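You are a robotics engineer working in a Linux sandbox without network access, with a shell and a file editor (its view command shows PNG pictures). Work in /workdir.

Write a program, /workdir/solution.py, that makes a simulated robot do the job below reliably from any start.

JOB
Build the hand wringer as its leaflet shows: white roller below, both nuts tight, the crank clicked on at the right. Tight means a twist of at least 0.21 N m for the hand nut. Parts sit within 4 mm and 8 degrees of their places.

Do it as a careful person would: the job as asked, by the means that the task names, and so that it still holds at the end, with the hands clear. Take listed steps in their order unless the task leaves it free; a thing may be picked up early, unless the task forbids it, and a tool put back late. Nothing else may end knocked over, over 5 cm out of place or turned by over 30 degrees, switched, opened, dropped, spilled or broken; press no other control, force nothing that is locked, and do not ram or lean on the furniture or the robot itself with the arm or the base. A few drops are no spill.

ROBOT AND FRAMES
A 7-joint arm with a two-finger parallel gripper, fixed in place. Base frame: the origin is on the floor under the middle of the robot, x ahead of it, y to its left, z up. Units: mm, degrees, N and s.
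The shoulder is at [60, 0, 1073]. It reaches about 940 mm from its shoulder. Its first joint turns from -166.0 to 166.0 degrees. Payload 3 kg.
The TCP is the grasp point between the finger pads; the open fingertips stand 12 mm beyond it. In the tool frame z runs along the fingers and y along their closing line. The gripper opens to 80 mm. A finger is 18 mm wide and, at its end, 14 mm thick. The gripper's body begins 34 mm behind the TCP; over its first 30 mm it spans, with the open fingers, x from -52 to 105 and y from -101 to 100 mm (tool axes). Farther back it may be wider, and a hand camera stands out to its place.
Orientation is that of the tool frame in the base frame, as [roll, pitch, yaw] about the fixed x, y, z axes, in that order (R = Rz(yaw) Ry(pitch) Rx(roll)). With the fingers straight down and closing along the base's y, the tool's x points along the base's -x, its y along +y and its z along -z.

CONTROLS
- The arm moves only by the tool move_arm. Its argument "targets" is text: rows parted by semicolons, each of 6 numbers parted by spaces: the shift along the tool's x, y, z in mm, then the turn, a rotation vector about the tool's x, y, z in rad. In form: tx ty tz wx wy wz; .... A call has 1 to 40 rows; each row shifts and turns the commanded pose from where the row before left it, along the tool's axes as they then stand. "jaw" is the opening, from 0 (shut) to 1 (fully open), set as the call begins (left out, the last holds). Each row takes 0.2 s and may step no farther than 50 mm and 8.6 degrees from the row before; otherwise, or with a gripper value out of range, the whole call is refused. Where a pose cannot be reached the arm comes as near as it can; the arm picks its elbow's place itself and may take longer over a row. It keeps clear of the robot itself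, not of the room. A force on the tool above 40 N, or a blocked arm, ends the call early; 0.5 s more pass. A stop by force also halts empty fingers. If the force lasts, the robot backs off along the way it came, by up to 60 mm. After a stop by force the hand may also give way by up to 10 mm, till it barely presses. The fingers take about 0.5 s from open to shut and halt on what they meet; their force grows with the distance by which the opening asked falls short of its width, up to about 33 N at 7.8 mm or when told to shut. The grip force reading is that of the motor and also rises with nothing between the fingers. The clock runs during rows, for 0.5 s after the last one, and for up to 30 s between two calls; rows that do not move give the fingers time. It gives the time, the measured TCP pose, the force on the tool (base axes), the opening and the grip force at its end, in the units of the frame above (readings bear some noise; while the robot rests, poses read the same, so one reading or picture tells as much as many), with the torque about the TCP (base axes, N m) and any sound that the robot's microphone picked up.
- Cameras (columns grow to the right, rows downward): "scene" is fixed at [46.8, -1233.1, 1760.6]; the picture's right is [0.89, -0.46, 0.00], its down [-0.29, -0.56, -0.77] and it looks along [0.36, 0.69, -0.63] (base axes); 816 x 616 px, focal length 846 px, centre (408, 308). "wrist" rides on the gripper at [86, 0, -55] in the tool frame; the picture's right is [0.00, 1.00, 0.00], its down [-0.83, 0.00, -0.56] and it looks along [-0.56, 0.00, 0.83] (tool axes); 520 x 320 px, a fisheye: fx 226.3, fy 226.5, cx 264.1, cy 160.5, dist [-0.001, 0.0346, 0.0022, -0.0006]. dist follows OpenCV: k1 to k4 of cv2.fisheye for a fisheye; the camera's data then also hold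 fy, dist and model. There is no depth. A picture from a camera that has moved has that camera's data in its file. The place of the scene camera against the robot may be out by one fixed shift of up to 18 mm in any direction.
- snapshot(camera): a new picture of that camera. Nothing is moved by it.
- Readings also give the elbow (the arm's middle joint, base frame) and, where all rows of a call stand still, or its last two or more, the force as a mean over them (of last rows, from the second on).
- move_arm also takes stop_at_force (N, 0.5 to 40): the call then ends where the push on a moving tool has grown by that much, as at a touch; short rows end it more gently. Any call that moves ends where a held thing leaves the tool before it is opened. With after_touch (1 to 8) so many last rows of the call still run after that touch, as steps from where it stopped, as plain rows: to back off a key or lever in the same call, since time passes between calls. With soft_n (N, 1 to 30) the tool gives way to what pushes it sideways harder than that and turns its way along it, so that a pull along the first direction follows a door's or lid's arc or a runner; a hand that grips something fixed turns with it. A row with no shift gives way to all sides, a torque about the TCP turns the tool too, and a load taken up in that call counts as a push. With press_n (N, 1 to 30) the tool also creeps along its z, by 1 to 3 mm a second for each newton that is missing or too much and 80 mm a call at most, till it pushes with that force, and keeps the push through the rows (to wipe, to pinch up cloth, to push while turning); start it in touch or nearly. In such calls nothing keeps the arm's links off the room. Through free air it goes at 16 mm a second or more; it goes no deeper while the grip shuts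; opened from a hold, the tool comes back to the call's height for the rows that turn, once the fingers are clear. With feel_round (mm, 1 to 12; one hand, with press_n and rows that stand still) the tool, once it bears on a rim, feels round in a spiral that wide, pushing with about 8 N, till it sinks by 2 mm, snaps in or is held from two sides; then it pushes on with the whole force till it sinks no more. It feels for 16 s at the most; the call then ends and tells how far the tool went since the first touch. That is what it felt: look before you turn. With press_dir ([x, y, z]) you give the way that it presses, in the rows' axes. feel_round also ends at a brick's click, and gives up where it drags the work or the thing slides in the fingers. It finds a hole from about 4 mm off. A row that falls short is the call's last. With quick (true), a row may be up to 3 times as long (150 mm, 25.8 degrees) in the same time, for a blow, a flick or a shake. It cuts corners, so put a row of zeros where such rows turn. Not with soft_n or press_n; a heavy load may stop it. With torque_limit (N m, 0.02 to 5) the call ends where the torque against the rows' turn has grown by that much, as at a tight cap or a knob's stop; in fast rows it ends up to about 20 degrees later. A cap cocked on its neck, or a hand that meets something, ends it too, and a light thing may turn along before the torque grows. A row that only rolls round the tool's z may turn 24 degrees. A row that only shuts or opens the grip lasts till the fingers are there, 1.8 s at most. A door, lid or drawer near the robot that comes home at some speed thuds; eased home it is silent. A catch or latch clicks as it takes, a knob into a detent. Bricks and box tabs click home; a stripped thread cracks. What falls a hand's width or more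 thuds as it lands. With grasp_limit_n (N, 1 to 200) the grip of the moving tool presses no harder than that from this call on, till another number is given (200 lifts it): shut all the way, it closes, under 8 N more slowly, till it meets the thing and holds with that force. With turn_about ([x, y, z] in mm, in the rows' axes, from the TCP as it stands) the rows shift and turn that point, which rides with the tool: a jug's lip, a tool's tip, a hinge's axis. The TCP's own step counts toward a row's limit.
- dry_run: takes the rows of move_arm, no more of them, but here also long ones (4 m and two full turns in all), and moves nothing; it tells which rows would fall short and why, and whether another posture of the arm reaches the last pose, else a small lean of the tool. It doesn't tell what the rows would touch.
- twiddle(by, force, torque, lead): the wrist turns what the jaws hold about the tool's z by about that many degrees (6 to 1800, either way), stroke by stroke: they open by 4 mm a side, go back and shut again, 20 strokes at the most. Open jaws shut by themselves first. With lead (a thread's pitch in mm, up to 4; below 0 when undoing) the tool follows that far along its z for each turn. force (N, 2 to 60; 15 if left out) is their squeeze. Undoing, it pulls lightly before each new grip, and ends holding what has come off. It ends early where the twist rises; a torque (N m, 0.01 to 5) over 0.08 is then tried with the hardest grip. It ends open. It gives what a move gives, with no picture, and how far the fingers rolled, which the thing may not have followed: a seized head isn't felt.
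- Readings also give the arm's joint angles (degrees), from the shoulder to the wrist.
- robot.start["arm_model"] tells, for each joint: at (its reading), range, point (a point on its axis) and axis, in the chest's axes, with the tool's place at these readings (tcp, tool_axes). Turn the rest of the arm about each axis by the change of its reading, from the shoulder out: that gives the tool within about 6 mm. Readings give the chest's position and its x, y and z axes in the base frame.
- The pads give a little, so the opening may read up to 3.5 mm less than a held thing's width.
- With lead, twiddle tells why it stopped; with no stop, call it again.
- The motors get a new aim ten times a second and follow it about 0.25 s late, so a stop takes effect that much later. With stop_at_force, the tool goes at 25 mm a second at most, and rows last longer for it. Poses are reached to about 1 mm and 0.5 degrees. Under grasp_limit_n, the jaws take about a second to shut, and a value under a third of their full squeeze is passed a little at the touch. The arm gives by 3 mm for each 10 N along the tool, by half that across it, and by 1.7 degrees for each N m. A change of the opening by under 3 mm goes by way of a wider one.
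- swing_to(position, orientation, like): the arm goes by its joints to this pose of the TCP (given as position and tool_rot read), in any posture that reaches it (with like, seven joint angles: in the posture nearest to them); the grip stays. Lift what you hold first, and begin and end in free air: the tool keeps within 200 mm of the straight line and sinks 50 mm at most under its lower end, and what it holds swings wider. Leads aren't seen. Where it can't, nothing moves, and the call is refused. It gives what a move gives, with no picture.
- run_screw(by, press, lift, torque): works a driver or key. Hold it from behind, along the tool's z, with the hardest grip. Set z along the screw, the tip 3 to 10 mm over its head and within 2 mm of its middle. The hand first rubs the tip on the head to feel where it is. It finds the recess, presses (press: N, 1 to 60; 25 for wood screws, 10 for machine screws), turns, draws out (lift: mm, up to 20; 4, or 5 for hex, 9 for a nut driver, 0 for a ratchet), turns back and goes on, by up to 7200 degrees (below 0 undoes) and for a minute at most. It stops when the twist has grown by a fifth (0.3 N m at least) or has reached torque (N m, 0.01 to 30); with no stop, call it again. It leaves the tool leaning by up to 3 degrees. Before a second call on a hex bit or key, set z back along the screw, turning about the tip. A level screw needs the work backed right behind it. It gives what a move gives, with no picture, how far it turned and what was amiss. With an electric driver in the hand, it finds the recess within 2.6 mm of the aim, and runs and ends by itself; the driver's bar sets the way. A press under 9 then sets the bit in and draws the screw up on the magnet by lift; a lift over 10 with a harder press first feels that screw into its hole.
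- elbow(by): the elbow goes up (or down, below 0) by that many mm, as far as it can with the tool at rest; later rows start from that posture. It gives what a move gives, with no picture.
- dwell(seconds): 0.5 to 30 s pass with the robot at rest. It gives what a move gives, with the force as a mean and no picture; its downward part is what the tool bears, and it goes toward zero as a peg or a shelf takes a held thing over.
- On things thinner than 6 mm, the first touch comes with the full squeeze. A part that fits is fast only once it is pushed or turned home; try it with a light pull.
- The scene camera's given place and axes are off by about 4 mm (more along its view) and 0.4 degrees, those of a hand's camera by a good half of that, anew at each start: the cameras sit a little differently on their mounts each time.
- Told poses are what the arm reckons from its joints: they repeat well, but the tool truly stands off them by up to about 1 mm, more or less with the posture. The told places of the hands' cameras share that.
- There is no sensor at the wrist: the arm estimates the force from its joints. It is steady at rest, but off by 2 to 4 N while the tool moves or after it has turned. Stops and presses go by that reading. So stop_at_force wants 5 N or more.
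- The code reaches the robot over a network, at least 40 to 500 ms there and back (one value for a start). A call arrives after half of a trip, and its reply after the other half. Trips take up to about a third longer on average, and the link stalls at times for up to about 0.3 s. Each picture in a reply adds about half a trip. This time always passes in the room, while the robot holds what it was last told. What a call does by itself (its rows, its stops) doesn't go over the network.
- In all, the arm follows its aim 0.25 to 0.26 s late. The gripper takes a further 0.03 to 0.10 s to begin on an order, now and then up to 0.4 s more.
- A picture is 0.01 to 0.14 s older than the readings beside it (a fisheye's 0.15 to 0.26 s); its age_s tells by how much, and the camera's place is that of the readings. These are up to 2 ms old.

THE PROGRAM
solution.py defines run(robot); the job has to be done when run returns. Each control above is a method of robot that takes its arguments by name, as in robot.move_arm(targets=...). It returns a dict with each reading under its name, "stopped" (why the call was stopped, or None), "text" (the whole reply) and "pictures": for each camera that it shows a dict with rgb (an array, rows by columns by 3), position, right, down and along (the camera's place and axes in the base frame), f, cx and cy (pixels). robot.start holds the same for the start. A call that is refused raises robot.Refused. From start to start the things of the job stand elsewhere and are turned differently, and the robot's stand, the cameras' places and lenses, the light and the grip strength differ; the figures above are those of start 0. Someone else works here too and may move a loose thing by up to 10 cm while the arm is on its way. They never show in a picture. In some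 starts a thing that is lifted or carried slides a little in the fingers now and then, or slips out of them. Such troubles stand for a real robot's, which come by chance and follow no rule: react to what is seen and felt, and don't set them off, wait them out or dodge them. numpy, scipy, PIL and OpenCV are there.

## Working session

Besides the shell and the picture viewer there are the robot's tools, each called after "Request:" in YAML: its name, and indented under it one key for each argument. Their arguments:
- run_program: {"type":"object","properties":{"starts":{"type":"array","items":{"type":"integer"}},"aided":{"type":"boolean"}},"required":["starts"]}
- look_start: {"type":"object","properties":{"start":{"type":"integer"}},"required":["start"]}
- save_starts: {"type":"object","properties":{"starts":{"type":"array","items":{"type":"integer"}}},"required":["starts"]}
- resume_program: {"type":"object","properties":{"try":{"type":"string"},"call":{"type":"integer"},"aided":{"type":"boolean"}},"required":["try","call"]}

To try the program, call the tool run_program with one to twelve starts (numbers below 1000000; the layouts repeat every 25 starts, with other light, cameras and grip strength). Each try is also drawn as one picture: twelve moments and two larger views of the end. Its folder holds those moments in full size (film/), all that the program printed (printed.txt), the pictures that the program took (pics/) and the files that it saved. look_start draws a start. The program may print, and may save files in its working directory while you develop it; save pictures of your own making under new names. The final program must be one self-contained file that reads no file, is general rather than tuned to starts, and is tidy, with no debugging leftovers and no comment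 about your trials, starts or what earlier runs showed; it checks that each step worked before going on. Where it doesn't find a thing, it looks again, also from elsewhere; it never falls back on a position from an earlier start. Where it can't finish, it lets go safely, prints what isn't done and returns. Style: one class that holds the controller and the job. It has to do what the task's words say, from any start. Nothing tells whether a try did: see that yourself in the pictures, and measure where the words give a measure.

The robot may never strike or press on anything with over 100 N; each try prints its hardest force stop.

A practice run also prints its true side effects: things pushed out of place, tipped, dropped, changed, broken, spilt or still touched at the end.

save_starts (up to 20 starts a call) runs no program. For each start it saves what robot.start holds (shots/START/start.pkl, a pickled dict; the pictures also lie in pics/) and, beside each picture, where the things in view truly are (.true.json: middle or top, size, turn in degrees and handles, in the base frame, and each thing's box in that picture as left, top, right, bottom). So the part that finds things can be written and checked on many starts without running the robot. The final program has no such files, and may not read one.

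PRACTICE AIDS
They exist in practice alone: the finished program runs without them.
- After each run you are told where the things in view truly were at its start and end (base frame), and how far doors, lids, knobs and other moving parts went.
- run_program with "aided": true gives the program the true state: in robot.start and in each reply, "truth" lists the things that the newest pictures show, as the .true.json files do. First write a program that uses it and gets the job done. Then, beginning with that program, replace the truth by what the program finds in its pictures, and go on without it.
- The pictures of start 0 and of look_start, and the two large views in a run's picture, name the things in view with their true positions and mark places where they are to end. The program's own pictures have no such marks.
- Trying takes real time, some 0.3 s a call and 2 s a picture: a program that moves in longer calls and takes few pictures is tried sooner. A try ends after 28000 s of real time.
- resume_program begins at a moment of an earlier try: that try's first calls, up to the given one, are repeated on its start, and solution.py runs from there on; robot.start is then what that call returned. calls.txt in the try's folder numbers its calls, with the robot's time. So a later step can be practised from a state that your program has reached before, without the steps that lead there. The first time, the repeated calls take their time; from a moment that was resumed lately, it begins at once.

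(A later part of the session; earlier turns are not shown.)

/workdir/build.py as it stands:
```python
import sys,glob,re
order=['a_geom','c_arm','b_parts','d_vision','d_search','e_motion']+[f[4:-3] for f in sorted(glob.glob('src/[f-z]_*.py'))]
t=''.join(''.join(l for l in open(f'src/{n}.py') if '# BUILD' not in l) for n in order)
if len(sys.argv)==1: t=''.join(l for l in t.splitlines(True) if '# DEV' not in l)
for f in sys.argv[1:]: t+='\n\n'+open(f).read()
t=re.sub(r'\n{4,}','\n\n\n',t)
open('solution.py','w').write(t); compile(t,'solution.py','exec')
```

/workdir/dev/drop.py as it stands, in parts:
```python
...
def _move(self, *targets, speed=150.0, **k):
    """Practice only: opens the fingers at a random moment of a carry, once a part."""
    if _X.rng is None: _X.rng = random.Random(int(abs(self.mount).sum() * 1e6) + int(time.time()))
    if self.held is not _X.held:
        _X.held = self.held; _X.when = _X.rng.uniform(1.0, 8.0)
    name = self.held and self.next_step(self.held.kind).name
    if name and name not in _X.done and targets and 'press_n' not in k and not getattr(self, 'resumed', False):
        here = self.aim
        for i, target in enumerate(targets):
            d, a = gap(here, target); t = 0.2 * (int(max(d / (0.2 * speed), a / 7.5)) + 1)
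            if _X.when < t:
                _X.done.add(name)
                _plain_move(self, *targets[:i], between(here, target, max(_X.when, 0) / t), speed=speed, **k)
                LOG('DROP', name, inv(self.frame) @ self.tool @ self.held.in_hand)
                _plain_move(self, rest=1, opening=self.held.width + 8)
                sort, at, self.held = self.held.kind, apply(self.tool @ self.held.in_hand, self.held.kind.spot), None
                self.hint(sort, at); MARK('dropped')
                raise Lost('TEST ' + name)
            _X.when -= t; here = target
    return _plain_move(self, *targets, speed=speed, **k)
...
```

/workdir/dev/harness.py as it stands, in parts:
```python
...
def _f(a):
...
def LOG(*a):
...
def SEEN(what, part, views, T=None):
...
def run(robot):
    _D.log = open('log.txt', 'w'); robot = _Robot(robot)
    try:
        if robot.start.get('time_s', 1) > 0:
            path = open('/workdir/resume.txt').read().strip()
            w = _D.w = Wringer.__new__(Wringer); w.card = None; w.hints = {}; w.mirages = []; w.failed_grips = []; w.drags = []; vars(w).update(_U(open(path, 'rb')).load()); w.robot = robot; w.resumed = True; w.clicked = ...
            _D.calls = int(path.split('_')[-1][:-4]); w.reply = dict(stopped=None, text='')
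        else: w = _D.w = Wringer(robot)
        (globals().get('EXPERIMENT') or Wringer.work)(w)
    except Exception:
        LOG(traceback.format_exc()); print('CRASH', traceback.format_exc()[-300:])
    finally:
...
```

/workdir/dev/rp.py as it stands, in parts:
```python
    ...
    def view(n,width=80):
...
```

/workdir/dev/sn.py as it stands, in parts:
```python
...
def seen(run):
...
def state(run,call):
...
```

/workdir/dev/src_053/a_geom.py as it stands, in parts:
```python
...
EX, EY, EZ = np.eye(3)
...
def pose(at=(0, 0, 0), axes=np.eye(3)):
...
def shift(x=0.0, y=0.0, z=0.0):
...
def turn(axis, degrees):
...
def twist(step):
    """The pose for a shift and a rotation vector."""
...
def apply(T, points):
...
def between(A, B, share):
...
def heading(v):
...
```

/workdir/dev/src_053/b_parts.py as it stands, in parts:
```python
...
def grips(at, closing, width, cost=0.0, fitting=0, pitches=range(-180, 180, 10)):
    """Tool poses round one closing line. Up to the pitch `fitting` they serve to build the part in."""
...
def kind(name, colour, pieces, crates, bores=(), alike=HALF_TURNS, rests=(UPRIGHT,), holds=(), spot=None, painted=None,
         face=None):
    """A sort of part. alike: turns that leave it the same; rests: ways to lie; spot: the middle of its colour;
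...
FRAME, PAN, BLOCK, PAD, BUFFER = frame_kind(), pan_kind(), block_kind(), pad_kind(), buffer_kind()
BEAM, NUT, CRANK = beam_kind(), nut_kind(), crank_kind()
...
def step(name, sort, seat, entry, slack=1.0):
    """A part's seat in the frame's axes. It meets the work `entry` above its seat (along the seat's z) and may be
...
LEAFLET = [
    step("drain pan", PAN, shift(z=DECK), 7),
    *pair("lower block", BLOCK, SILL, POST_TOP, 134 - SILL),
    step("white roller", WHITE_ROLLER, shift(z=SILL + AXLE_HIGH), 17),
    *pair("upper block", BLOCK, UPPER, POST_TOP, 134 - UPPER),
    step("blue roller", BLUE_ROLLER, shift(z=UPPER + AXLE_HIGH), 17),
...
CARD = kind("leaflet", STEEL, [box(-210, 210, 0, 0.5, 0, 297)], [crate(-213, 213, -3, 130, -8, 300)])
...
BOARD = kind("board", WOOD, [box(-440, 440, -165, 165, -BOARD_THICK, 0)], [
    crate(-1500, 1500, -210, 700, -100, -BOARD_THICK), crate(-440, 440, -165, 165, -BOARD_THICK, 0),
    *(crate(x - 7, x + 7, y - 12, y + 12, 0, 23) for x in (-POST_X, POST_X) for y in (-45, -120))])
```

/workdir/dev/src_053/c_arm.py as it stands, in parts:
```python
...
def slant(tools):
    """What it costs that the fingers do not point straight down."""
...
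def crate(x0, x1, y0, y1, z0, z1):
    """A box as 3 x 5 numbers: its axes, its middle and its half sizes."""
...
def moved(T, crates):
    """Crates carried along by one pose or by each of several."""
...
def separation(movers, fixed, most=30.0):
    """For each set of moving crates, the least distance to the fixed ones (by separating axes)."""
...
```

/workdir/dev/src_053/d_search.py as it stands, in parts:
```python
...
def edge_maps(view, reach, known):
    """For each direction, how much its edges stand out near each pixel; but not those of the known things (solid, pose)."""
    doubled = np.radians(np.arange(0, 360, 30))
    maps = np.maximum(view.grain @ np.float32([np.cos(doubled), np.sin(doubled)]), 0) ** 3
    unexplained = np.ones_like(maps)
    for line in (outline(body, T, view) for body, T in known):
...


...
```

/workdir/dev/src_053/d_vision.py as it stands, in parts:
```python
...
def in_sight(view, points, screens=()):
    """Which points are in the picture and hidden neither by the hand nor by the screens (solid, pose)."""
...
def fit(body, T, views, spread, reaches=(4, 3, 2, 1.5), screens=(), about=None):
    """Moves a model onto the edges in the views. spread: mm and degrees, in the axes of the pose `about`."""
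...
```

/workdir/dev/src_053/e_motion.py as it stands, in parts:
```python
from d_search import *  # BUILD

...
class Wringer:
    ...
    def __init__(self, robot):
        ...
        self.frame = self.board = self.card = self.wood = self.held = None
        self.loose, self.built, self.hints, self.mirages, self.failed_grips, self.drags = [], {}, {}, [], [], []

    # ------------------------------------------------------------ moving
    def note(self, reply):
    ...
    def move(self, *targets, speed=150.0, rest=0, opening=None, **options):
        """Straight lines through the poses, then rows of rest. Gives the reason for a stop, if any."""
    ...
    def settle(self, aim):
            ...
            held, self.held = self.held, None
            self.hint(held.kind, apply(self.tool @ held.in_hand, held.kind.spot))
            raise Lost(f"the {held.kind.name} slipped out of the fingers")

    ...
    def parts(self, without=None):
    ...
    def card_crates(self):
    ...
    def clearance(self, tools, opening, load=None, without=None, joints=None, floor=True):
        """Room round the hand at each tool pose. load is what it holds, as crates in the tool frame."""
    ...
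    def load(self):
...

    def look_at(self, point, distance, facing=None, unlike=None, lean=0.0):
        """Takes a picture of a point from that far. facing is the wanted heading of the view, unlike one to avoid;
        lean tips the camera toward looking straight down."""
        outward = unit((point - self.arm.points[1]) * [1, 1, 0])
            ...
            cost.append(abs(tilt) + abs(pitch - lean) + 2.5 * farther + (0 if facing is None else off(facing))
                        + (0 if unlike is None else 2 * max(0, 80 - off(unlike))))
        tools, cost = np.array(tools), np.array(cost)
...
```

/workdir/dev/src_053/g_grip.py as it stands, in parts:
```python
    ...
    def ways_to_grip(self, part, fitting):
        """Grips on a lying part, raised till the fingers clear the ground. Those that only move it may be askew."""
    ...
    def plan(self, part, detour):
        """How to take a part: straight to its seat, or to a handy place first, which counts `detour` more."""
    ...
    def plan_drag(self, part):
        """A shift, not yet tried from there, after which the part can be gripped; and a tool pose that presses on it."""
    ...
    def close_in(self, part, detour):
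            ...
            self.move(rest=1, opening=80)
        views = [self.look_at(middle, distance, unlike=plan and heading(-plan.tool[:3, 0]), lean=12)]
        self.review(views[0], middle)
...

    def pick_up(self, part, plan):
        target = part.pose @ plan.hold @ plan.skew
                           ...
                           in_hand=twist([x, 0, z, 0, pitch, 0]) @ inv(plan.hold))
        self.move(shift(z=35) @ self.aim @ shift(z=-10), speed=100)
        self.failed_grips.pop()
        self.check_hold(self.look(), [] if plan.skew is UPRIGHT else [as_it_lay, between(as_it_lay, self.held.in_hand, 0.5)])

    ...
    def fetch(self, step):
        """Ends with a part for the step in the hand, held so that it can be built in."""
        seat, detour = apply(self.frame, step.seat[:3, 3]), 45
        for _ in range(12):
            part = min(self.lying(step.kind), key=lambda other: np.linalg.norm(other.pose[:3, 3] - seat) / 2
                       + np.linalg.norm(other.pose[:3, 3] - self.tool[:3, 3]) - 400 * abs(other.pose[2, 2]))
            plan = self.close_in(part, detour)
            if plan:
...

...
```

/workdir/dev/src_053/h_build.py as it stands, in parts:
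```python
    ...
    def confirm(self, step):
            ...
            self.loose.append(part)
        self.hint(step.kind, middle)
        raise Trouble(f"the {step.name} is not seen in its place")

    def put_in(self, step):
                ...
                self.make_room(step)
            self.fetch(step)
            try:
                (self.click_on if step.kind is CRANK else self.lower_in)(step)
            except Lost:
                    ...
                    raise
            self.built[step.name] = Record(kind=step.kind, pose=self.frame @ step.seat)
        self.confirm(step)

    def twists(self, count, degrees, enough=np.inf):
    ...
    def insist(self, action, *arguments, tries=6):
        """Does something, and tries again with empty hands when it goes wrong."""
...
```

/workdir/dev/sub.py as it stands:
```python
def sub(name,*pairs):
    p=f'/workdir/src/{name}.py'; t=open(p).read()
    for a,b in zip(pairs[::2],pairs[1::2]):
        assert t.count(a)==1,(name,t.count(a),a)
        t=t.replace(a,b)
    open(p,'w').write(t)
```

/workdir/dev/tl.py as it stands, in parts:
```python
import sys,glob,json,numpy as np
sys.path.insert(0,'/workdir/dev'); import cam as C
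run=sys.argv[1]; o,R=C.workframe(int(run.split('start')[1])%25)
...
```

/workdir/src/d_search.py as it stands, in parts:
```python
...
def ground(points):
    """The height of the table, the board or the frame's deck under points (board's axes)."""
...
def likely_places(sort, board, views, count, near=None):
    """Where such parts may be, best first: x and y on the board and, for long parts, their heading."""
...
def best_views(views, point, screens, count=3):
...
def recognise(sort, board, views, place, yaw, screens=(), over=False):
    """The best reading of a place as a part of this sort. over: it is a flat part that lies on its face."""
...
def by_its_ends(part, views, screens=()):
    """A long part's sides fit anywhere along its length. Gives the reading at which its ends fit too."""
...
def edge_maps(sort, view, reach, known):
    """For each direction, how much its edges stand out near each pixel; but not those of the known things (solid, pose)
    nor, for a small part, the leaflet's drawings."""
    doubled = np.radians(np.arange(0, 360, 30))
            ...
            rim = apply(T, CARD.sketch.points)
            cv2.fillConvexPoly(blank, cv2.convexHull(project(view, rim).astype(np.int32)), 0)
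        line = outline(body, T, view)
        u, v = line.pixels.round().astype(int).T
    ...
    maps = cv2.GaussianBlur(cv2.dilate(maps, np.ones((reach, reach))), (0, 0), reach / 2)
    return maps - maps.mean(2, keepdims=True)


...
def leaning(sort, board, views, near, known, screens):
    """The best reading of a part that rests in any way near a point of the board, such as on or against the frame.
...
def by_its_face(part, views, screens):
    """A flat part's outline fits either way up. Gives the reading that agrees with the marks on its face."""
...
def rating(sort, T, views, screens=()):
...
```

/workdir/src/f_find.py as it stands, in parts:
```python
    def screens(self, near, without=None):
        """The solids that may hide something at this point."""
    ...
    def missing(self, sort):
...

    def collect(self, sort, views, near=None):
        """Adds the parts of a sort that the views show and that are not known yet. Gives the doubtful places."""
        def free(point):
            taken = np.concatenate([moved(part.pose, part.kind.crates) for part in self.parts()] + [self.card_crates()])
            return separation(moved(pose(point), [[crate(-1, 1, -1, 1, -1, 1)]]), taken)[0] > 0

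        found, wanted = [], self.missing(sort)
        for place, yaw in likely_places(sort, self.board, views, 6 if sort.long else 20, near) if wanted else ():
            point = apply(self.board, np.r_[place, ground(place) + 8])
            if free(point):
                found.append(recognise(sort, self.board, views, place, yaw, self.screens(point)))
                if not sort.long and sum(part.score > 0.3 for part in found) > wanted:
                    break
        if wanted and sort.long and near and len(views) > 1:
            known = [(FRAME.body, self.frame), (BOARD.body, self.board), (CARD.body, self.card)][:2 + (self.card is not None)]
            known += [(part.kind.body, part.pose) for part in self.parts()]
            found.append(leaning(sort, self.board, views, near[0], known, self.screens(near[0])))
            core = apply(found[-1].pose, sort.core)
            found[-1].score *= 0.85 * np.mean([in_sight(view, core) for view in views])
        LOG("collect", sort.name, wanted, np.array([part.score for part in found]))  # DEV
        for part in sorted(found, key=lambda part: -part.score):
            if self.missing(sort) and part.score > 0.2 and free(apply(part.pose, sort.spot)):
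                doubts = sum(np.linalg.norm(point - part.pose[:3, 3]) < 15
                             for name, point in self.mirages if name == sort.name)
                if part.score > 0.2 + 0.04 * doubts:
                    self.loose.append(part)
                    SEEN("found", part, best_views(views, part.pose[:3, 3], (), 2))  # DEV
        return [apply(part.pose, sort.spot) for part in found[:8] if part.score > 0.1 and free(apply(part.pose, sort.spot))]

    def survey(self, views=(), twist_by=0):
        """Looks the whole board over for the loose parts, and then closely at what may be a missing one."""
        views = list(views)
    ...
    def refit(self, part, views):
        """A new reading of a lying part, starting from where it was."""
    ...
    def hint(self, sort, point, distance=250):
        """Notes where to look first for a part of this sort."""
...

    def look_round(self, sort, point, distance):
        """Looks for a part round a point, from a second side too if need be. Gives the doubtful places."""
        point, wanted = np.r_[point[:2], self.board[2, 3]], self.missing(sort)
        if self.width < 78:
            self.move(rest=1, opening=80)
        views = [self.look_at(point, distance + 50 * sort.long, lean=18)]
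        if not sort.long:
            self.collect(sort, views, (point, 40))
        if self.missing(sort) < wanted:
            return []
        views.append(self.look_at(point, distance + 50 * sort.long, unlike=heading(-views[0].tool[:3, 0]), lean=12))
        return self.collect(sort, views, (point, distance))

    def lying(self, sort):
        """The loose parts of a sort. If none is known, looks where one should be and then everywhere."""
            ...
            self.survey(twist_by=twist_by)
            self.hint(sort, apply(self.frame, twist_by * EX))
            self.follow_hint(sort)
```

View /workdir/v/sn.png

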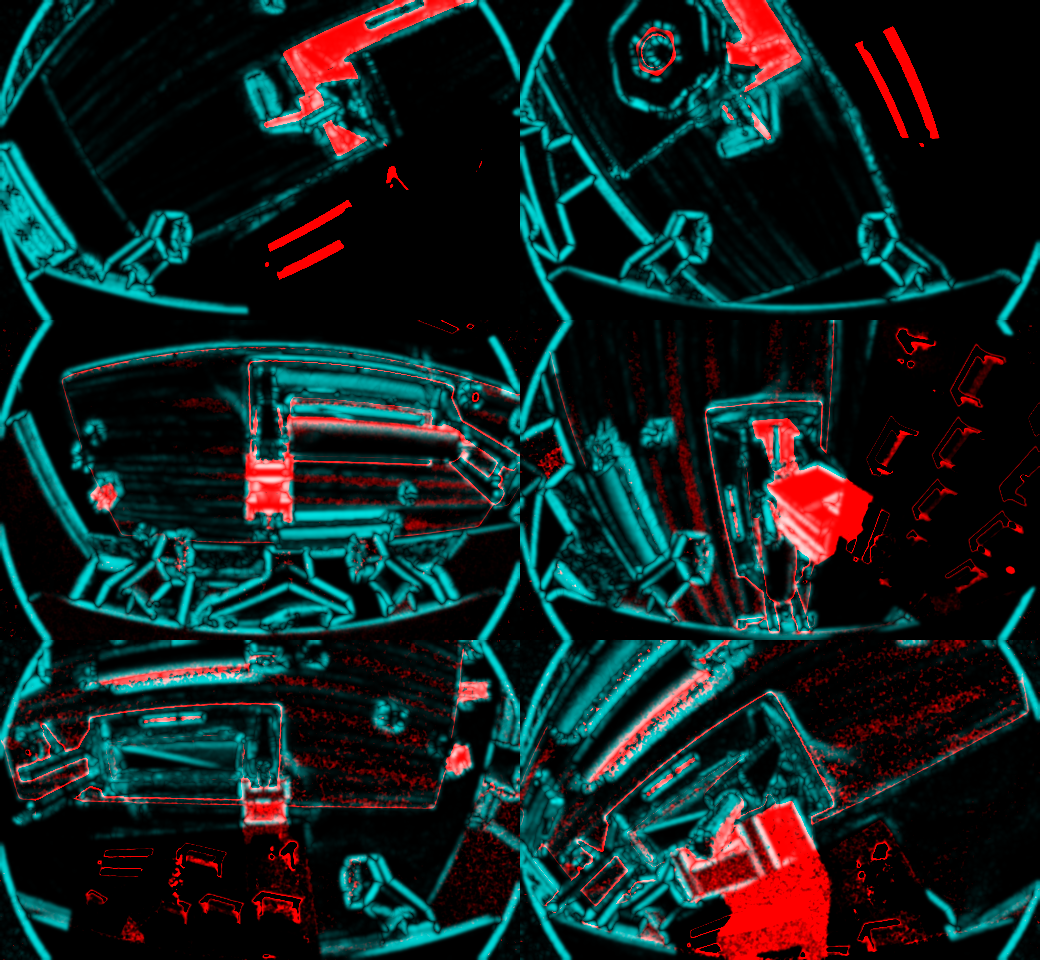

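```bash
cd /workdir; python - <<'E'
import sys; sys.path.insert(0,'/workdir/dev')
from sub import sub
sub('d_search','''    return maps - maps.mean(2, keepdims=True)
''','''    return maps - (maps.mean(2, keepdims=True) if sort.long else cv2.GaussianBlur(maps, (0, 0), 10))
''','''    """For each direction, how much its edges stand out near each pixel; but not those of the known things (solid, pose)
    nor, for a small part, the leaflet's drawings."""''','''    """For each direction, how much its edges stand out near each pixel; but not those of the known things (solid, pose).
    For a small part, the leaflet's drawings count little."""''',
'astype(np.int32)), 0)\n        line','astype(np.int32)), 0.3)\n        line')
s=open('src/f_find.py').read()
a=s.index('    def look_round('); b=s.index('    def lying(')
s=s[:a]+'''    def look_round(self, sort, point, distance):
        """Looks for a part round a point, from more sides if need be. Gives the doubtful places."""
        point, wanted, views = np.r_[point[:2], self.board[2, 3]], self.missing(sort), []
        if self.width < 78:
            self.move(rest=1, opening=80)
        for lean, radius in ((18, 40), (12, distance), (6, distance))[:3 if distance > 200 else 2]:
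            views.append(self.look_at(point, distance + 50 * sort.long, unlike=[view.tool for view in views], lean=lean))
            doubtful = [] if sort.long and len(views) == 1 else self.collect(sort, views, (point, radius))
            if self.missing(sort) < wanted:
                return []
        return doubtful

'''+s[b:]
open('src/f_find.py','w').write(s)
sub('f_find','def look_at(self, point, distance, facing=None, unlike=None, lean=0.0):','def look_at(self, point, distance, facing=None, unlike=(), lean=0.0):',
'''facing is the wanted heading of the view, unlike one to avoid;
        lean tips the camera toward looking straight down."""''','''facing is the wanted heading of the view, unlike the tool poses
        whose headings to avoid; lean tips the camera toward looking straight down."""''',
'(0 if unlike is None else 2 * max(0, 80 - off(unlike))))','sum(2 * max(0, 80 - off(heading(-other[:3, 0]))) for other in unlike))',
'''                if not sort.long and sum(part.score > 0.3 for part in found) > wanted:
                    break
        if wanted and sort.long and near and len(views) > 1:
''','''                if near and len(best_views(views, point, ())) < len(views):
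                    found[-1].score *= 0.8
                if not sort.long and sum(part.score > 0.3 for part in found) > wanted:
                    break
        if wanted and near and len(views) > 1 and (sort.long or all(part.score < 0.3 for part in found)):
''','found[-1].score *= 0.85 * np.mean','found[-1].score *= (0.85 if sort.long else 0.75) * np.mean',
'''            self.hint(sort, apply(self.frame, twist_by * EX))
''','''            self.hint(sort, apply(self.frame, twist_by * EX))
            if sort.name in self.falls:
                self.hint(sort, self.falls[sort.name], 300 + twist_by)
''')
sub('g_grip','unlike=plan and heading(-plan.tool[:3, 0]), lean=12)','unlike=[plan.tool] if plan else [], lean=12)','unlike=heading(-views[0].tool[:3, 0]), lean=12)','unlike=[views[0].tool], lean=12)',
'''            part = min(self.lying(step.kind), key=lambda other: np.linalg.norm(other.pose[:3, 3] - seat) / 2
                       + np.linalg.norm(other.pose[:3, 3] - self.tool[:3, 3]) - 400 * abs(other.pose[2, 2]))
''','''            part = min(self.lying(step.kind), key=effort)
''','''        seat, detour = apply(self.frame, step.seat[:3, 3]), 45
''','''        def effort(part):
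            at, on_the_work = part.pose[:3, 3], part.pose[2, 3] > self.frame[2, 3] + 70
            way = np.linalg.norm(at - apply(self.frame, step.seat[:3, 3])) / 2 + np.linalg.norm(at - self.tool[:3, 3])
            return way - 400 * abs(part.pose[2, 2]) - 2000 * on_the_work

        detour = 45
''','''        self.move(shift(z=35) @ self.aim @ shift(z=-10), speed=100)
        self.failed_grips.pop()
''','''        self.move(self.lifted(), speed=100)
        self.failed_grips.pop()
''','''    def pick_up(self, part, plan):''','''    def lifted(self):
        """Where to lift the part just gripped: straight up, or at a slant if something hangs over it."""
        ways = [35 * EZ] + [25 * EZ + 40 * turn(EZ, a)[:3, 0] for a in range(0, 360, 45)]
        ends = [pose(way) @ self.aim @ shift(z=-10) for way in ways]
        tools = [between(self.aim, end, share) for end in ends for share in (0, 0.3, 0.65, 1)]
        room = self.clearance(tools, self.width, self.load(), floor=False).reshape(len(ends), -1)
        return ends[0 if room[0].min() > min(room[0, 0] - 3, 0) else room[:, 1:].clip(max=10).sum(1).argmax()]

    def pick_up(self, part, plan):''')
sub('e_motion','''        self.loose, self.built, self.hints, self.mirages, self.failed_grips, self.drags = [], {}, {}, [], [], []
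''','''        self.loose, self.mirages, self.failed_grips, self.drags = [], [], [], []
        self.built, self.hints, self.falls = {}, {}, {}
''','''            self.hint(held.kind, apply(self.tool @ held.in_hand, held.kind.spot))
''','''            self.falls[held.kind.name] = apply(self.tool @ held.in_hand, held.kind.spot)
            self.hint(held.kind, self.falls[held.kind.name])
''')
sub('h_build','''            self.fetch(step)
            try:''','''            self.fetch(step)
            part = Record(kind=step.kind, pose=step.seat)
            try:''','''                    raise
            self.built[step.name] = Record(kind=step.kind, pose=self.frame @ step.seat)
''','''                    raise
                part.pose = step.seat @ shift(z=step.entry)
            self.built[step.name] = Record(kind=step.kind, pose=self.frame @ part.pose)
''','self.hint(step.kind, middle)','self.hints[step.kind.name] = [(middle, 340 - 90 * step.kind.long)]')
sub('h_build','''            part = Record(kind=step.kind, pose=step.seat)
''','''            highest = step.seat
''','part.pose = step.seat @ shift(z=step.entry)','highest = step.seat @ shift(z=step.entry)','pose=self.frame @ part.pose)\n        self.confirm','pose=self.frame @ highest)\n        self.confirm')
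E
sed -i 's/w.drags = \[\];/w.drags = []; w.falls = {};/' dev/harness.py; sed -i "s/self.hint(sort, at); MARK/self.falls[sort.name] = at; self.hint(sort, at); MARK/" dev/drop.py; cat dev/one.py; grep -n 'unlike' src/*.py | cut -c1-150
```

```text
def EXPERIMENT(w):
    w.note(w.robot.r.dwell(seconds=0.5)); w.aim = w.tool
    step = next(s for s in LEAFLET if s.name not in w.built)
    try: w.insist(w.put_in, step, tries=2); print('OK', step.name)
    except Trouble as t: print('FAILED', t)
src/e_motion.py:212:    def look_at(self, point, distance, facing=None, unlike=None, lean=0.0):
src/e_motion.py:213:        """Takes a picture of a point from that far. facing is the wanted heading of the view, unlike one to avoid;
src/e_motion.py:223:                        + (0 if unlike is None else 2 * max(0, 80 - off(unlike))))
src/e_motion.py:240:        return self.look_at(point, distance + 100, facing, unlike, lean)
src/f_find.py:163:            views.append(self.look_at(point, distance + 50 * sort.long, unlike=[view.tool for view in views], lean=lean))
src/g_grip.py:250:        views = [self.look_at(middle, distance, unlike=plan and heading(-plan.tool[:3, 0]), lean=12)]
src/g_grip.py:268:                views.append(self.look_at(middle, distance, unlike=heading(-views[0].tool[:3, 0]), lean=12))
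Traceback (most recent call last):
  File "<stdin>", line 25, in <module>
  File "/workdir/dev/sub.py", line 4, in sub
    assert t.count(a)==1,(name,t.count(a),a)
           ^^^^^^^^^^^^^
AssertionError: ('f_find', 0, 'def look_at(self, point, distance, facing=None, unlike=None, lean=0.0):')
```

```bash
cd /workdir; python - <<'E'
import sys; sys.path.insert(0,'/workdir/dev')
from sub import sub
sub('e_motion','def look_at(self, point, distance, facing=None, unlike=None, lean=0.0):','def look_at(self, point, distance, facing=None, unlike=(), lean=0.0):',
'''facing is the wanted heading of the view, unlike one to avoid;
        lean tips the camera toward looking straight down."""''','''facing is the wanted heading of the view, unlike the tool poses
        whose headings to avoid; lean tips the camera toward looking straight down."""''',
'(0 if unlike is None else 2 * max(0, 80 - off(unlike))))','sum(2 * max(0, 80 - off(heading(-other[:3, 0]))) for other in unlike))')
sub('f_find',
'''                if not sort.long and sum(part.score > 0.3 for part in found) > wanted:
                    break
        if wanted and sort.long and near and len(views) > 1:
''','''                if near and len(best_views(views, point, ())) < min(len(views), 2):
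                    found[-1].score *= 0.8
                if not sort.long and sum(part.score > 0.3 for part in found) > wanted:
                    break
        if wanted and near and len(views) > 1 and (sort.long or all(part.score < 0.3 for part in found)):
''','found[-1].score *= 0.85 * np.mean','found[-1].score *= (0.85 if sort.long else 0.75) * np.mean',
'''            self.hint(sort, apply(self.frame, twist_by * EX))
''','''            self.hint(sort, apply(self.frame, twist_by * EX))
            if sort.name in self.falls:
                self.hint(sort, self.falls[sort.name], 300 + twist_by)
''')
sub('g_grip','unlike=plan and heading(-plan.tool[:3, 0]), lean=12)','unlike=[plan.tool] if plan else [], lean=12)','unlike=heading(-views[0].tool[:3, 0]), lean=12)','unlike=[views[0].tool], lean=12)',
'''            part = min(self.lying(step.kind), key=lambda other: np.linalg.norm(other.pose[:3, 3] - seat) / 2
                       + np.linalg.norm(other.pose[:3, 3] - self.tool[:3, 3]) - 400 * abs(other.pose[2, 2]))
''','''            part = min(self.lying(step.kind), key=effort)
''','''        seat, detour = apply(self.frame, step.seat[:3, 3]), 45
''','''        def effort(part):
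            at, on_the_work = part.pose[:3, 3], part.pose[2, 3] > self.frame[2, 3] + 70
            way = np.linalg.norm(at - apply(self.frame, step.seat[:3, 3])) / 2 + np.linalg.norm(at - self.tool[:3, 3])
            return way - 400 * abs(part.pose[2, 2]) - 2000 * on_the_work

        detour = 45
''','''        self.move(shift(z=35) @ self.aim @ shift(z=-10), speed=100)
        self.failed_grips.pop()
''','''        self.move(self.lifted(), speed=100)
        self.failed_grips.pop()
''','''    def pick_up(self, part, plan):''','''    def lifted(self):
        """Where to lift the part just gripped: straight up, or at a slant if something hangs over it."""
        ways = [35 * EZ] + [25 * EZ + 40 * turn(EZ, a)[:3, 0] for a in range(0, 360, 45)]
        ends = [pose(way) @ self.aim @ shift(z=-10) for way in ways]
        tools = [between(self.aim, end, share) for end in ends for share in (0, 0.3, 0.65, 1)]
        room = self.clearance(tools, self.width, self.load(), floor=False).reshape(len(ends), -1)
        LOG("lift", room[0], room[:, 1:].clip(max=10).sum(1))  # DEV
        return ends[0 if room[0].min() > min(room[0, 0] - 3, 0) else room[:, 1:].clip(max=10).sum(1).argmax()]

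    def pick_up(self, part, plan):''')
sub('e_motion','''        self.loose, self.built, self.hints, self.mirages, self.failed_grips, self.drags = [], {}, {}, [], [], []
''','''        self.loose, self.mirages, self.failed_grips, self.drags = [], [], [], []
        self.built, self.hints, self.falls = {}, {}, {}
''','''            self.hint(held.kind, apply(self.tool @ held.in_hand, held.kind.spot))
''','''            self.falls[held.kind.name] = apply(self.tool @ held.in_hand, held.kind.spot)
            self.hint(held.kind, self.falls[held.kind.name])
''')
sub('h_build','''            self.fetch(step)
            try:''','''            self.fetch(step)
            highest = step.seat
            try:''','''                    raise
            self.built[step.name] = Record(kind=step.kind, pose=self.frame @ step.seat)
''','''                    raise
                highest = step.seat @ shift(z=step.entry)
            self.built[step.name] = Record(kind=step.kind, pose=self.frame @ highest)
''','self.hint(step.kind, middle)','self.hints[step.kind.name] = [(middle, 250 if step.kind.long else 340)]')
E
sed -i 's/w.drags = \[\];/w.drags = []; w.falls = {};/' dev/harness.py; sed -i "s/self.hint(sort, at); MARK/self.falls[sort.name] = at; self.hint(sort, at); MARK/" dev/drop.py; grep -c 'w.falls' dev/harness.py; grep -o 'falls' dev/drop.py | wc -l
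cat > dev/one.py <<'E'
def EXPERIMENT(w):
    w.note(w.robot.r.dwell(seconds=0.5)); w.aim = w.tool
    step = next(s for s in LEAFLET if s.name not in w.built)
    if not w.held and w.hints.get(step.kind.name):
        w.falls[step.kind.name] = w.hints[step.kind.name][-1][0]
        if np.linalg.norm((inv(w.frame @ step.seat) @ w.tool)[:2, 3]) < 30:
            w.built[step.name] = Record(kind=step.kind, pose=w.frame @ step.seat @ shift(z=step.entry))
    try: w.insist(w.put_in, step, tries=3); print('OK', step.name)
    except Trouble as t: print('FAILED', t)
E
python build.py dev/harness.py dev/one.py; echo /workdir/runs/054_start515/state_107.pkl > resume.txt
```

```text
1
2
```

Request:
resume_program:
  try: "054_start515"
  call: 107
  aided: true

```text
start 515: the program ran to its end; ended at 312 s after 52 calls; force stops 0; side effects: none; picture: runs/055_start515/film.png
truly, at the start (base frame, mm): drain pan middle [452.0, 480.0, 752.0], turned -45.0 degrees; bearing block middle [221.0, 482.0, 750.0], turned 60.0 degrees; bearing block middle [305.0, 569.0, 742.0], turned 66.0 degrees; bearing block middle [349.0, 205.0, 762.0], turned -93.0 degrees; bearing block middle [549.0, 515.0, 750.0], turned -130.0 degrees; pressure pad middle [382.0, 420.0, 755.0], turned -147.0 degrees; buffer middle [416.0, 282.0, 752.0], turned -27.0 degrees; pressure pad middle [162.0, 427.0, 742.0], turned -23.0 degrees; buffer middle [329.0, 515.0, 752.0], turned 152.0 degrees; drive roller middle [564.0, 149.0, 765.0], turned 45.0 degrees; top roller middle [501.0, 105.0, 765.0], turned 45.0 degrees; top beam middle [808.0, -150.0, 749.0], turned -41.0 degrees; hand nut middle [851.0, 130.0, 750.0], turned -29.0 degrees; hand nut middle [857.0,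 3.0, 750.0], turned -38.0 degrees; crank middle [800.0, 41.0, 771.0], turned -95.0 degrees; wringer frame middle [646.0, 250.0, 835.0], turned -45.0 degrees
truly, at the end (base frame, mm): drain pan middle [647.0, 251.0, 766.0], turned -45.0 degrees; bearing block middle [221.0, 482.0, 750.0], turned 60.0 degrees; bearing block middle [305.0, 569.0, 742.0], turned 80.0 degrees; bearing block middle [349.0, 205.0, 762.0], turned -93.0 degrees; bearing block middle [558.0, 338.0, 807.0], turned 135.0 degrees; pressure pad middle [382.0, 420.0, 755.0], turned -147.0 degrees; buffer middle [416.0, 282.0, 752.0], turned -27.0 degrees; pressure pad middle [162.0, 427.0, 742.0], turned -23.0 degrees; buffer middle [329.0, 515.0, 752.0], turned 152.0 degrees; drive roller middle [564.0, 149.0, 765.0], turned 45.0 degrees; top roller middle [501.0, 105.0, 765.0], turned 45.0 degrees; top beam middle [808.0, -150.0, 749.0], turned -41.0 degrees; hand nut middle [851.0, 130.0, 750.0], turned -29.0 degrees; hand nut middle [857.0, 3.0, 750.0], turned -38.0 degrees; crank middle [800.0, 41.0, 771.0], turned -95.0 degrees; wringer frame middle [646.0, 250.0, 835.0], turned -45.0 degrees
Trying again: the left lower block is not seen in its place.
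OK left lower block
```

```bash
cd /workdir; ./lh 055_start515 . 170 | grep -v POSTURE | grep -v 'move_  \[' | head -50
```

```text
   c108 t209 move_ jaw=1.00 [-126.4 9.20 236.7] F [-2.47 -1.77 0.10] w 80.00  
 #0 frame frame [-0.27 -1.41 0.03 -0.00 -0.00 0.17] score 0.54 L1508 pics [0]
 #1 built bearing block [-124.9 -0.31 131.9 0.04 0.00 1.57] score 0.10 pics [0]
  truth bearing block [-125.3 1.43 174.9] 20 138.00 [892.0, 942.0]
 #2 frame frame [-0.12 0.23 0.03 -0.00 -0.00 -0.05] score 0.46 L3348 pics [0, 1]
 #3 built bearing block [-125.3 -0.06 156.8 -0.07 -0.01 -0.48] score 0.07 pics [0, 1]
  truth bearing block [-125.2 1.07 174.9] 20 138.00 [892.0, 942.0]
 #4 frame frame [0.15 0.08 -0.02 -0.00 -0.00 -0.00] score 0.46 L5287 pics [0, 1, 2]
 #5 built bearing block [-125.1 0.52 152.3 0.15 0.24 0.06] score 0.08 pics [0, 1, 2]
  truth bearing block [-125.4 0.98 174.9] 20 138.00 [892.0, 942.0]
TROUBLE the left lower block is not seen in its place
collect bearing block 1 [0.08]
collect bearing block 1 [0.35 0.10 0.06 0.04 0.04 0.13 0.20 0.03 0.08 0.06 0.08 0.03 0.04 0.07 0.00]
collect bearing block 1 [0.14 0.22 0.04 0.03 0.05 0.06 0.09 0.09 0.06 0.08 0.03 0.34]
 #6 found bearing block [-125.9 7.12 155.1 -19.2 1.01 -177.2] score 0.34 pics [3, 4]
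   c131 t274 move_ jaw=0.54 [-152.1 0.16 253.2] F [-0.35 -0.07 -0.70] w 43.00  
 #7 kept bearing block [-125.8 7.16 154.8 -19.4 0.89 -177.5] score 0.50 pics [6, 7]
   last view 0.47 truth off [0.45 0.56 1.03]
plan 8.71 grip [0.00 -0.00 28.0 -180.0 20.0 -90.0] skew [0.00 0.00 0.00] open 43 direct True change 0.34 0.44
   c136 t282 move_ stop_at_force=10 [-125.7 -1.72 180.9] F [0.85 0.00 -0.10] w 43.00  
   c137 t284 move_ jaw=0.00 [-125.5 -1.72 180.8] F [0.78 -0.07 0.20] w 24.80 g 26.90  
lift [-6.86 -2.34 2.93 8.21] [8.80 24.3 25.4 25.0 13.4 4.17 -19.1 2.47 10.9]
 #8 held bearing block [-125.9 7.00 200.5 -18.9 1.14 -177.5] score 0.42 pics [8]
   slide [-0.02 -0.16 -0.54 0.06 -0.49 -0.15] [0.42 0.31 0.46 0.42] truth off [0.41 0.68 -1.29]
 #9 held bearing block [-124.2 0.34 170.0 -0.03 -0.13 180.0] score 0.40 pics [9]
   slide [0.11 0.03 -0.11 0.05 0.09 -0.01] [0.40 0.47 0.40 0.28] truth off [0.34 0.16 -0.87]
 #10 frame frame [0.55 0.03 0.09 -0.00 -0.00 0.04] score 0.51 L1335 pics [9]
== MARK lined call 145 cpu 38
   c146 t294 move_ stop_at_force=7 [-125.3 0.14 160.1] F [-1.20 -0.50 0.70] w 24.70  
offset [-0.43 0.17 89.2]
offset [-0.43 0.17 89.2]
offset [-0.43 0.17 89.2]
   c147 t295 move_ jaw=0.43 [-124.9 0.64 160.2] F [0.42 -0.57 -0.40] w 34.70  
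   c149 t298 move_ jaw=1.00 [-124.8 0.09 214.1] F [-0.21 -0.92 -1.10] w 79.80  
 #11 frame frame [-0.19 -0.08 0.10 -0.00 -0.00 -0.02] score 0.49 L1572 pics [10]
 #12 built bearing block [-124.5 -0.14 44.0 0.03 0.08 0.26] score 0.17 pics [10]
  truth bearing block [-124.4 -0.10 64.7] 0 135.00 [787.0, 827.0]
 #13 frame frame [-0.01 0.19 0.08 -0.00 -0.00 -0.01] score 0.44 L3802 pics [10, 11]
 #14 built bearing block [-124.6 -0.06 44.1 0.06 -0.05 -0.17] score 0.40 pics [10, 11]
  truth bearing block [-124.4 -0.31 64.7] 0 135.00 [787.0, 827.0]
```

```bash
cd /workdir; python - <<'E'
import sys; sys.path.insert(0,'/workdir/dev')
from sub import sub
s=open('src/f_find.py').read()
a=s.index('    def collect('); b=s.index('    def survey(')
s=s[:a]+'''    def collect(self, sort, views, near=None):
        """Adds the parts of a sort that the views show and that are not known yet. Gives the doubtful places."""
        def free(point):
            taken = np.concatenate([moved(part.pose, part.kind.crates) for part in self.parts()] + [self.card_crates()])
            return separation(moved(pose(point), [[crate(-1, 1, -1, 1, -1, 1)]]), taken)[0] > 0

        found, wanted = [], self.missing(sort)
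        better = lambda least: [part for part in found if part.score > least and free(apply(part.pose, sort.spot))]
        for place, yaw in likely_places(sort, self.board, views, 6 if sort.long else 20, near) if wanted else ():
            point = apply(self.board, np.r_[place, ground(place) + 8])
            if free(point):
                found.append(recognise(sort, self.board, views, place, yaw, self.screens(point)))
                if near and len(best_views(views, point, ())) < min(len(views), 2):
                    found[-1].score *= 0.8
                if not sort.long and sum(part.score > 0.3 for part in found) > wanted:
                    break
        if wanted and near and len(views) > 1 and (sort.long or not better(0.3)):
            known = [(FRAME.body, self.frame), (BOARD.body, self.board), (CARD.body, self.card)][:2 + (self.card is not None)]
            known += [(part.kind.body, part.pose) for part in self.parts()]
            found.append(leaning(sort, self.board, views, near[0], known, self.screens(near[0])))
            shares = sorted(in_sight(view, apply(found[-1].pose, sort.core)).mean() for view in views)
            found[-1].score *= (0.85 if sort.long else 0.75) * np.mean(shares[-2:])
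        LOG("collect", sort.name, wanted, np.array([part.score for part in found]))  # DEV
        for part in sorted(better(0.2), key=lambda part: -part.score):
            doubts = sum(np.linalg.norm(point - part.pose[:3, 3]) < 15 for name, point in self.mirages if name == sort.name)
            if self.missing(sort) and part.score > 0.2 + 0.04 * doubts and free(apply(part.pose, sort.spot)):
                self.loose.append(part)
                SEEN("found", part, best_views(views, part.pose[:3, 3], (), 2))  # DEV
        return [apply(part.pose, sort.spot) for part in better(0.1)]

'''+s[b:]
open('src/f_find.py','w').write(s)
E
python build.py dev/harness.py dev/one.py; echo /workdir/runs/054_start523/state_985.pkl > resume.txt
```

```text
(no output)
```

Request:
resume_program:
  try: "054_start523"
  call: 985
  aided: true

```text
start 523: the program ran to its end; ended at 2147 s after 49 calls; force stops 0; side effects: wr crank was dropped, not set down; wr beam was dropped, not set down; wr pan was dropped, not set down; wr drive was dropped, not set down; picture: runs/056_start523/film.png
truly, at the start (base frame, mm): drain pan middle [310.0, 692.0, 752.0], turned -45.0 degrees; bearing block middle [151.0, 696.0, 762.0], turned -155.0 degrees; bearing block middle [36.0, 678.0, 750.0], turned -84.0 degrees; bearing block middle [144.0, 766.0, 750.0], turned 39.0 degrees; bearing block middle [245.0, 549.0, 762.0], turned -26.0 degrees; pressure pad middle [369.0, 761.0, 743.0], turned -81.0 degrees; buffer middle [301.0, 538.0, 752.0], turned -66.0 degrees; pressure pad middle [272.0, 623.0, 755.0], turned -167.0 degrees; buffer middle [179.0, 613.0, 752.0], turned -6.0 degrees; drive roller middle [422.0, 361.0, 765.0], turned 45.0 degrees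; top roller middle [360.0, 317.0, 765.0], turned 45.0 degrees; top beam middle [711.0, 64.0, 749.0], turned -118.0 degrees; hand nut middle [656.0, 341.0, 750.0], turned -123.0 degrees; hand nut middle [765.0, 291.0, 750.0], turned -47.0 degrees; crank middle [641.0, 213.0, 771.0], turned 24.0 degrees; wringer board middle [445.0, 402.0, 747.0], turned -45.0 degrees
truly, at the end (base frame, mm): drain pan middle [504.0, 462.0, 766.0], turned 135.0 degrees; bearing block middle [593.0, 373.0, 807.0], turned 135.0 degrees; bearing block middle [416.0, 550.0, 848.0], turned -45.0 degrees; bearing block middle [593.0, 374.0, 848.0], turned -45.0 degrees; bearing block middle [416.0, 550.0, 807.0], turned -45.0 degrees; pressure pad middle [416.0, 550.0, 881.0], turned 135.0 degrees; pressure pad middle [593.0, 373.0, 881.0], turned 135.0 degrees; buffer middle [593.0, 374.0, 890.0], turned 6.0 degrees; drive roller middle [513.0, 453.0, 820.0], turned -135.0 degrees; top roller middle [504.0, 462.0, 861.0], turned 45.0 degrees; top beam middle [504.0, 462.0, 908.0], turned -45.0 degrees; hand nut middle [401.0, 536.0, 923.0], turned 177.0 degrees; hand nut middle [607.0, 388.0, 923.0], turned -99.0 degrees; crank middle [603.0, 325.0, 772.0], turned -52.0 degrees; wringer frame middle [504.0, 462.0, 835.0], turned -45.0 degrees; wringer board middle [445.0, 402.0, 747.0], turned -45.0 degrees
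Trying again: the crank cannot be got at where it lies.
Trying again: the crank cannot be got at where it lies.
FAILED the crank cannot be got at where it lies
```

```bash
cd /workdir; ./lh 056_start523 . 170 | grep -v POSTURE | grep -v 'move_  \[' | head -20; sed -n 50,75p src/c_arm.py; sed -n 117,132p src/c_arm.py; cd dev; cat > ask4.py <<'E'
from ask import *
def E(v): return pose(v[:3],Rotation.from_euler('xyz',v[3:],degrees=True).as_matrix())
w=state('054_start523',985); w.held=None
part=Record(kind=CRANK,pose=w.frame@E([151.6,2.06,48.3,94.1,45.4,-6.79]),tipped=True,score=.4); w.loose.append(part)
o=w.ways_to_grip(part,False); print(len(o),len(CRANK.grips))
for g in CRANK.grips:
    sq=part.pose@g.tool
    if sq[2,2]<-0.45 and abs(sq[2,1])<0.62: print(g.width,S._f(inv(w.frame)@sq),S._f(w.clearance(sq,g.width+8,without=part,floor=False)), slant(sq))
E
export OMP_NUM_THREADS=1 OPENBLAS_NUM_THREADS=1; python ask4.py | head -70
```

```text
   c986 t2010 move_ jaw=1.00 [216.4 1.98 235.7] F [-3.54 -2.39 -0.30] w 80.00  
collect crank 1 [0.14]
collect crank 1 [0.09 0.15 0.00 0.18 0.00 0.12 0.18 0.03]
collect crank 1 [0.12 0.12 0.00 0.18 0.06 0.18 0.25]
 #0 found crank [142.1 4.90 35.1 91.8 29.3 -8.57] score 0.25 pics [1, 0]
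 #1 kept crank [141.6 6.73 34.2 92.0 28.2 -8.71] score 0.17 pics [3, 4]
   last view 0.09 truth off [7.01 -1.95 8.88]
plan None
TROUBLE the crank cannot be got at where it lies
 #2 kept crank [141.5 7.05 33.3 92.1 27.1 -9.09] score 0.16 pics [5, 6]
   last view 0.08 truth off [7.07 -2.10 9.39]
plan None
TROUBLE the crank cannot be got at where it lies
 #3 kept crank [140.0 6.40 32.5 92.3 25.9 -7.90] score 0.16 pics [7, 8]
   last view 0.08 truth off [7.69 -1.83 9.79]
plan None
TROUBLE the crank cannot be got at where it lies
        middle = (arm.low[6] + arm.high[6]) / 2
        q[:, 6] = (q[:, 6] - middle + 180) % 360 - 180 + middle
    return q, miss


def postures(arm, targets):
    """Elbow-up joint angles for each pose, and the degrees left to the nearest limit (below 0: out of reach)."""
    targets = np.reshape(targets, (-1, 4, 4))
    wrist = targets[:, :3, 3] - 207 * targets[:, :3, 2] - arm.points[1]
    seeds = np.tile([0.0, 20, 0, 110, 0, 50, 0], (len(targets), 1))
    seeds[:, 0] = heading(wrist.T)
    q, miss = solve(arm, targets, seeds, 30, free=(1, 1, 0, 1, 1, 1, 1), wrap=True)
    return q, np.where(miss < 0.5, leeway(arm, q), -miss)


def slant(tools):
    """What it costs that the fingers do not point straight down."""
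    return np.where(tools[..., 2, 2] < -0.3, 0.4 * np.degrees(np.arccos(np.clip(-tools[..., 2, 2], -1, 1))), np.inf)


def leeway(arm, q):
    return np.minimum(q - arm.low, arm.high - q).min(-1)


# ---------------------------------------------------------------- clearance

def hand_crates(opening):
    half = opening / 2
    fingers = [crate(-wide, wide, side * (half + inner), side * (half + outer), low, high) for side in (1, -1)
               for wide, inner, outer, low, high in ((9, 0, 14.5, 0, 12), (9.5, 0, 18, -8, 0),
                                                     (10.5, 3, 23, -20, -8), (11, 3, 27, -36, -20))]
    return np.array(fingers + [
        crate(-21, 21, -101, 101, -50, -34), crate(-27, 27, -102, 102, -70, -50), crate(-32, 32, -104, 104, -100, -70),
        crate(-53, -28, -22, 22, -89, -44), crate(74, 111, -14, 14, -84, -46), crate(30, 80, -6, 6, -95, -62),
        crate(-46, 46, -92, 100, -155, -100), crate(-48, 48, -48, 48, -290, -155)])


def forearm_crates(points, axes):
    """The forearm and the wrist housing, from the joints' points and axes."""
    T = np.tile(np.eye(4), (len(points), 1, 1))
    T[:, :3] = np.stack([np.cross(axes[:, 5], axes[:, 4]), axes[:, 5], axes[:, 4], points[:, 5]], -1)
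    return moved(T, [crate(-58, 58, -130, 80, -330, 57)])
45 232
22 [149.1 -12.7 47.5 -148.0 38.5 -79.8] [-28.9] 19.339570730410482
22 [149.1 -12.7 47.5 148.0 -38.5 100.2] [-20.3] 19.339570730410482
22 [149.1 -12.7 47.5 -142.8 46.7 -72.1] [-17.7] 22.74235833955908
22 [149.1 -12.7 47.5 142.8 -46.7 107.9] [-22.1] 22.74235833955908
18 [184.9 -36.1 6.72 163.8 17.3 -103.9] [-15.1] 9.354949369904427
18 [184.9 -36.1 6.72 -163.8 -17.3 76.1] [-12.8] 9.354949369904427
18 [184.9 -36.1 6.72 161.8 31.7 -108.7] [-2.73] 14.361027000650237
18 [184.9 -36.1 6.72 -161.8 -31.7 71.3] [-2.73] 14.361027000650237
18 [184.9 -36.1 6.72 157.6 45.7 -115.4] [0.09] 19.874061011044446
18 [184.9 -36.1 6.72 -157.6 -45.7 64.6] [0.09] 19.874061011044446
18 [184.9 -36.1 6.72 164.8 -17.4 84.2] [-28.6] 9.167306199657862
18 [184.9 -36.1 6.72 162.9 -31.8 88.8] [-21.1] 14.247838958664529
18 [184.9 -36.1 6.72 -158.9 46.0 -84.9] [-22.4] 19.803135799854818
18 [184.9 -36.1 6.72 158.9 -46.0 95.1] [-22.4] 19.803135799854818
```

```bash
cd /workdir; python - <<'E'
import sys; sys.path.insert(0,'/workdir/dev')
from sub import sub
sub('d_search','''def direction(vectors):''','''def by_rocking(part, views, screens):
    """A small, tipped part may fit at one end only. Gives the best reading that is found by rocking it."""
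    sort, random = part.kind, np.random.default_rng(0)
    for _ in range(40 if part.tipped and not sort.long and 0.1 < part.score < 0.4 else 0):
        pivot = pose(random.choice(sort.body.points))
        T = part.pose @ pivot @ twist(np.r_[0, 0, 0, random.normal(0, 0.17, 3)]) @ inv(pivot)
        T = fit(sort.body, T, views, (8, 8, 8, 15, 15, 15), (7, 5, 4, 3, 2, 1.5), screens)
        score = rating(sort, T, views, screens)
        if score > 1.1 * part.score:
            part = Record(kind=sort, pose=T, score=score, tipped=True)
    return part


def direction(vectors):''',
'''    return by_its_face(by_its_ends(max(readings, key=lambda part: part.score), views, screens), views, screens)
''','''    best = max(readings, key=lambda part: part.score)
    for improve in (by_rocking, by_its_ends, by_its_face):
        best = improve(best, views, screens)
    return best
''')
sub('f_find','kept = by_its_ends(self.refit(part, views), views, screens)','kept = by_rocking(by_its_ends(self.refit(part, views), views, screens), views, screens)')
sub('g_grip','''        for x in (0, -40, 40, -75, 75) if sort.long else (0,):
            plumb = apply(part.pose, sort.spot + x * EX) + np.outer(np.arange(60, -30, -0.5), EZ)
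''','''        others = np.outer((-40, 40, -75, 75), EX) if sort.long else [HANDLE - sort.spot] if sort is CRANK else []
        for aside in (0 * EX, *others):
            plumb = apply(part.pose, sort.spot + aside) + np.outer(np.arange(60, -30, -0.5), EZ)
''','effort.append(0.2 * abs(x))','effort.append(0.2 * np.linalg.norm(aside))')
sub('b_parts','''SIDES = (-1, 1)
''','''HANDLE = np.array([56.0, 0.0, 34.0])
SIDES = (-1, 1)
''','grips((56, 0, 34), T','grips(HANDLE, T','(6.7, 58)], (56, 0))','(6.7, 58)], HANDLE[:2])')
E
python build.py dev/harness.py dev/one.py; cd dev; cat > ask4.py <<'E'
from ask import *
def E(v): return pose(v[:3],Rotation.from_euler('xyz',v[3:],degrees=True).as_matrix())
w=state('054_start523',985); w.held=None
D=seen('056_start523')
for i,pics in ((0,(0,1,2)),(1,(3,4)),(2,(5,6))):
    views=[D.view(k) for k in pics]; T=D.seen[i][2]; sc=w.screens(T[:3,3]); t=time.time()
    p=by_rocking(Record(kind=CRANK,pose=T,tipped=True,score=rating(CRANK,T,views,sc)),views,sc); print(S._f(inv(w.frame)@p.pose),p.score,time.time()-t)
part=Record(kind=CRANK,pose=w.frame@E([151.6,2.06,48.3,94.1,45.4,-6.79]),tipped=True,score=.4); w.loose.append(part)
p=w.plan(part,45); print(p and (p.cost,S._f(inv(w.frame)@p.tool),p.opening,S._f(inv(w.frame)@p.end)))
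p=w.plan_drag(part); print(p and (p[0]@w.frame[:3,:3],S._f(inv(w.frame)@p[1])))
E
export OMP_NUM_THREADS=1 OPENBLAS_NUM_THREADS=1; python ask4.py
```

```text
[151.4 2.24 47.9 93.9 45.2 -7.01] 0.4153523366289333 3.1154634952545166
[150.5 3.66 48.8 92.5 46.3 -6.44] 0.4364867690606296 2.004441738128662
[150.4 3.67 49.0 92.3 46.2 -6.49] 0.425929844536523 2.0082733631134033
None
(array([ 17.11, -98.52,  -0.03]), '[184.4 -35.3 23.6 -180.0 30.2 -55.2]')
```

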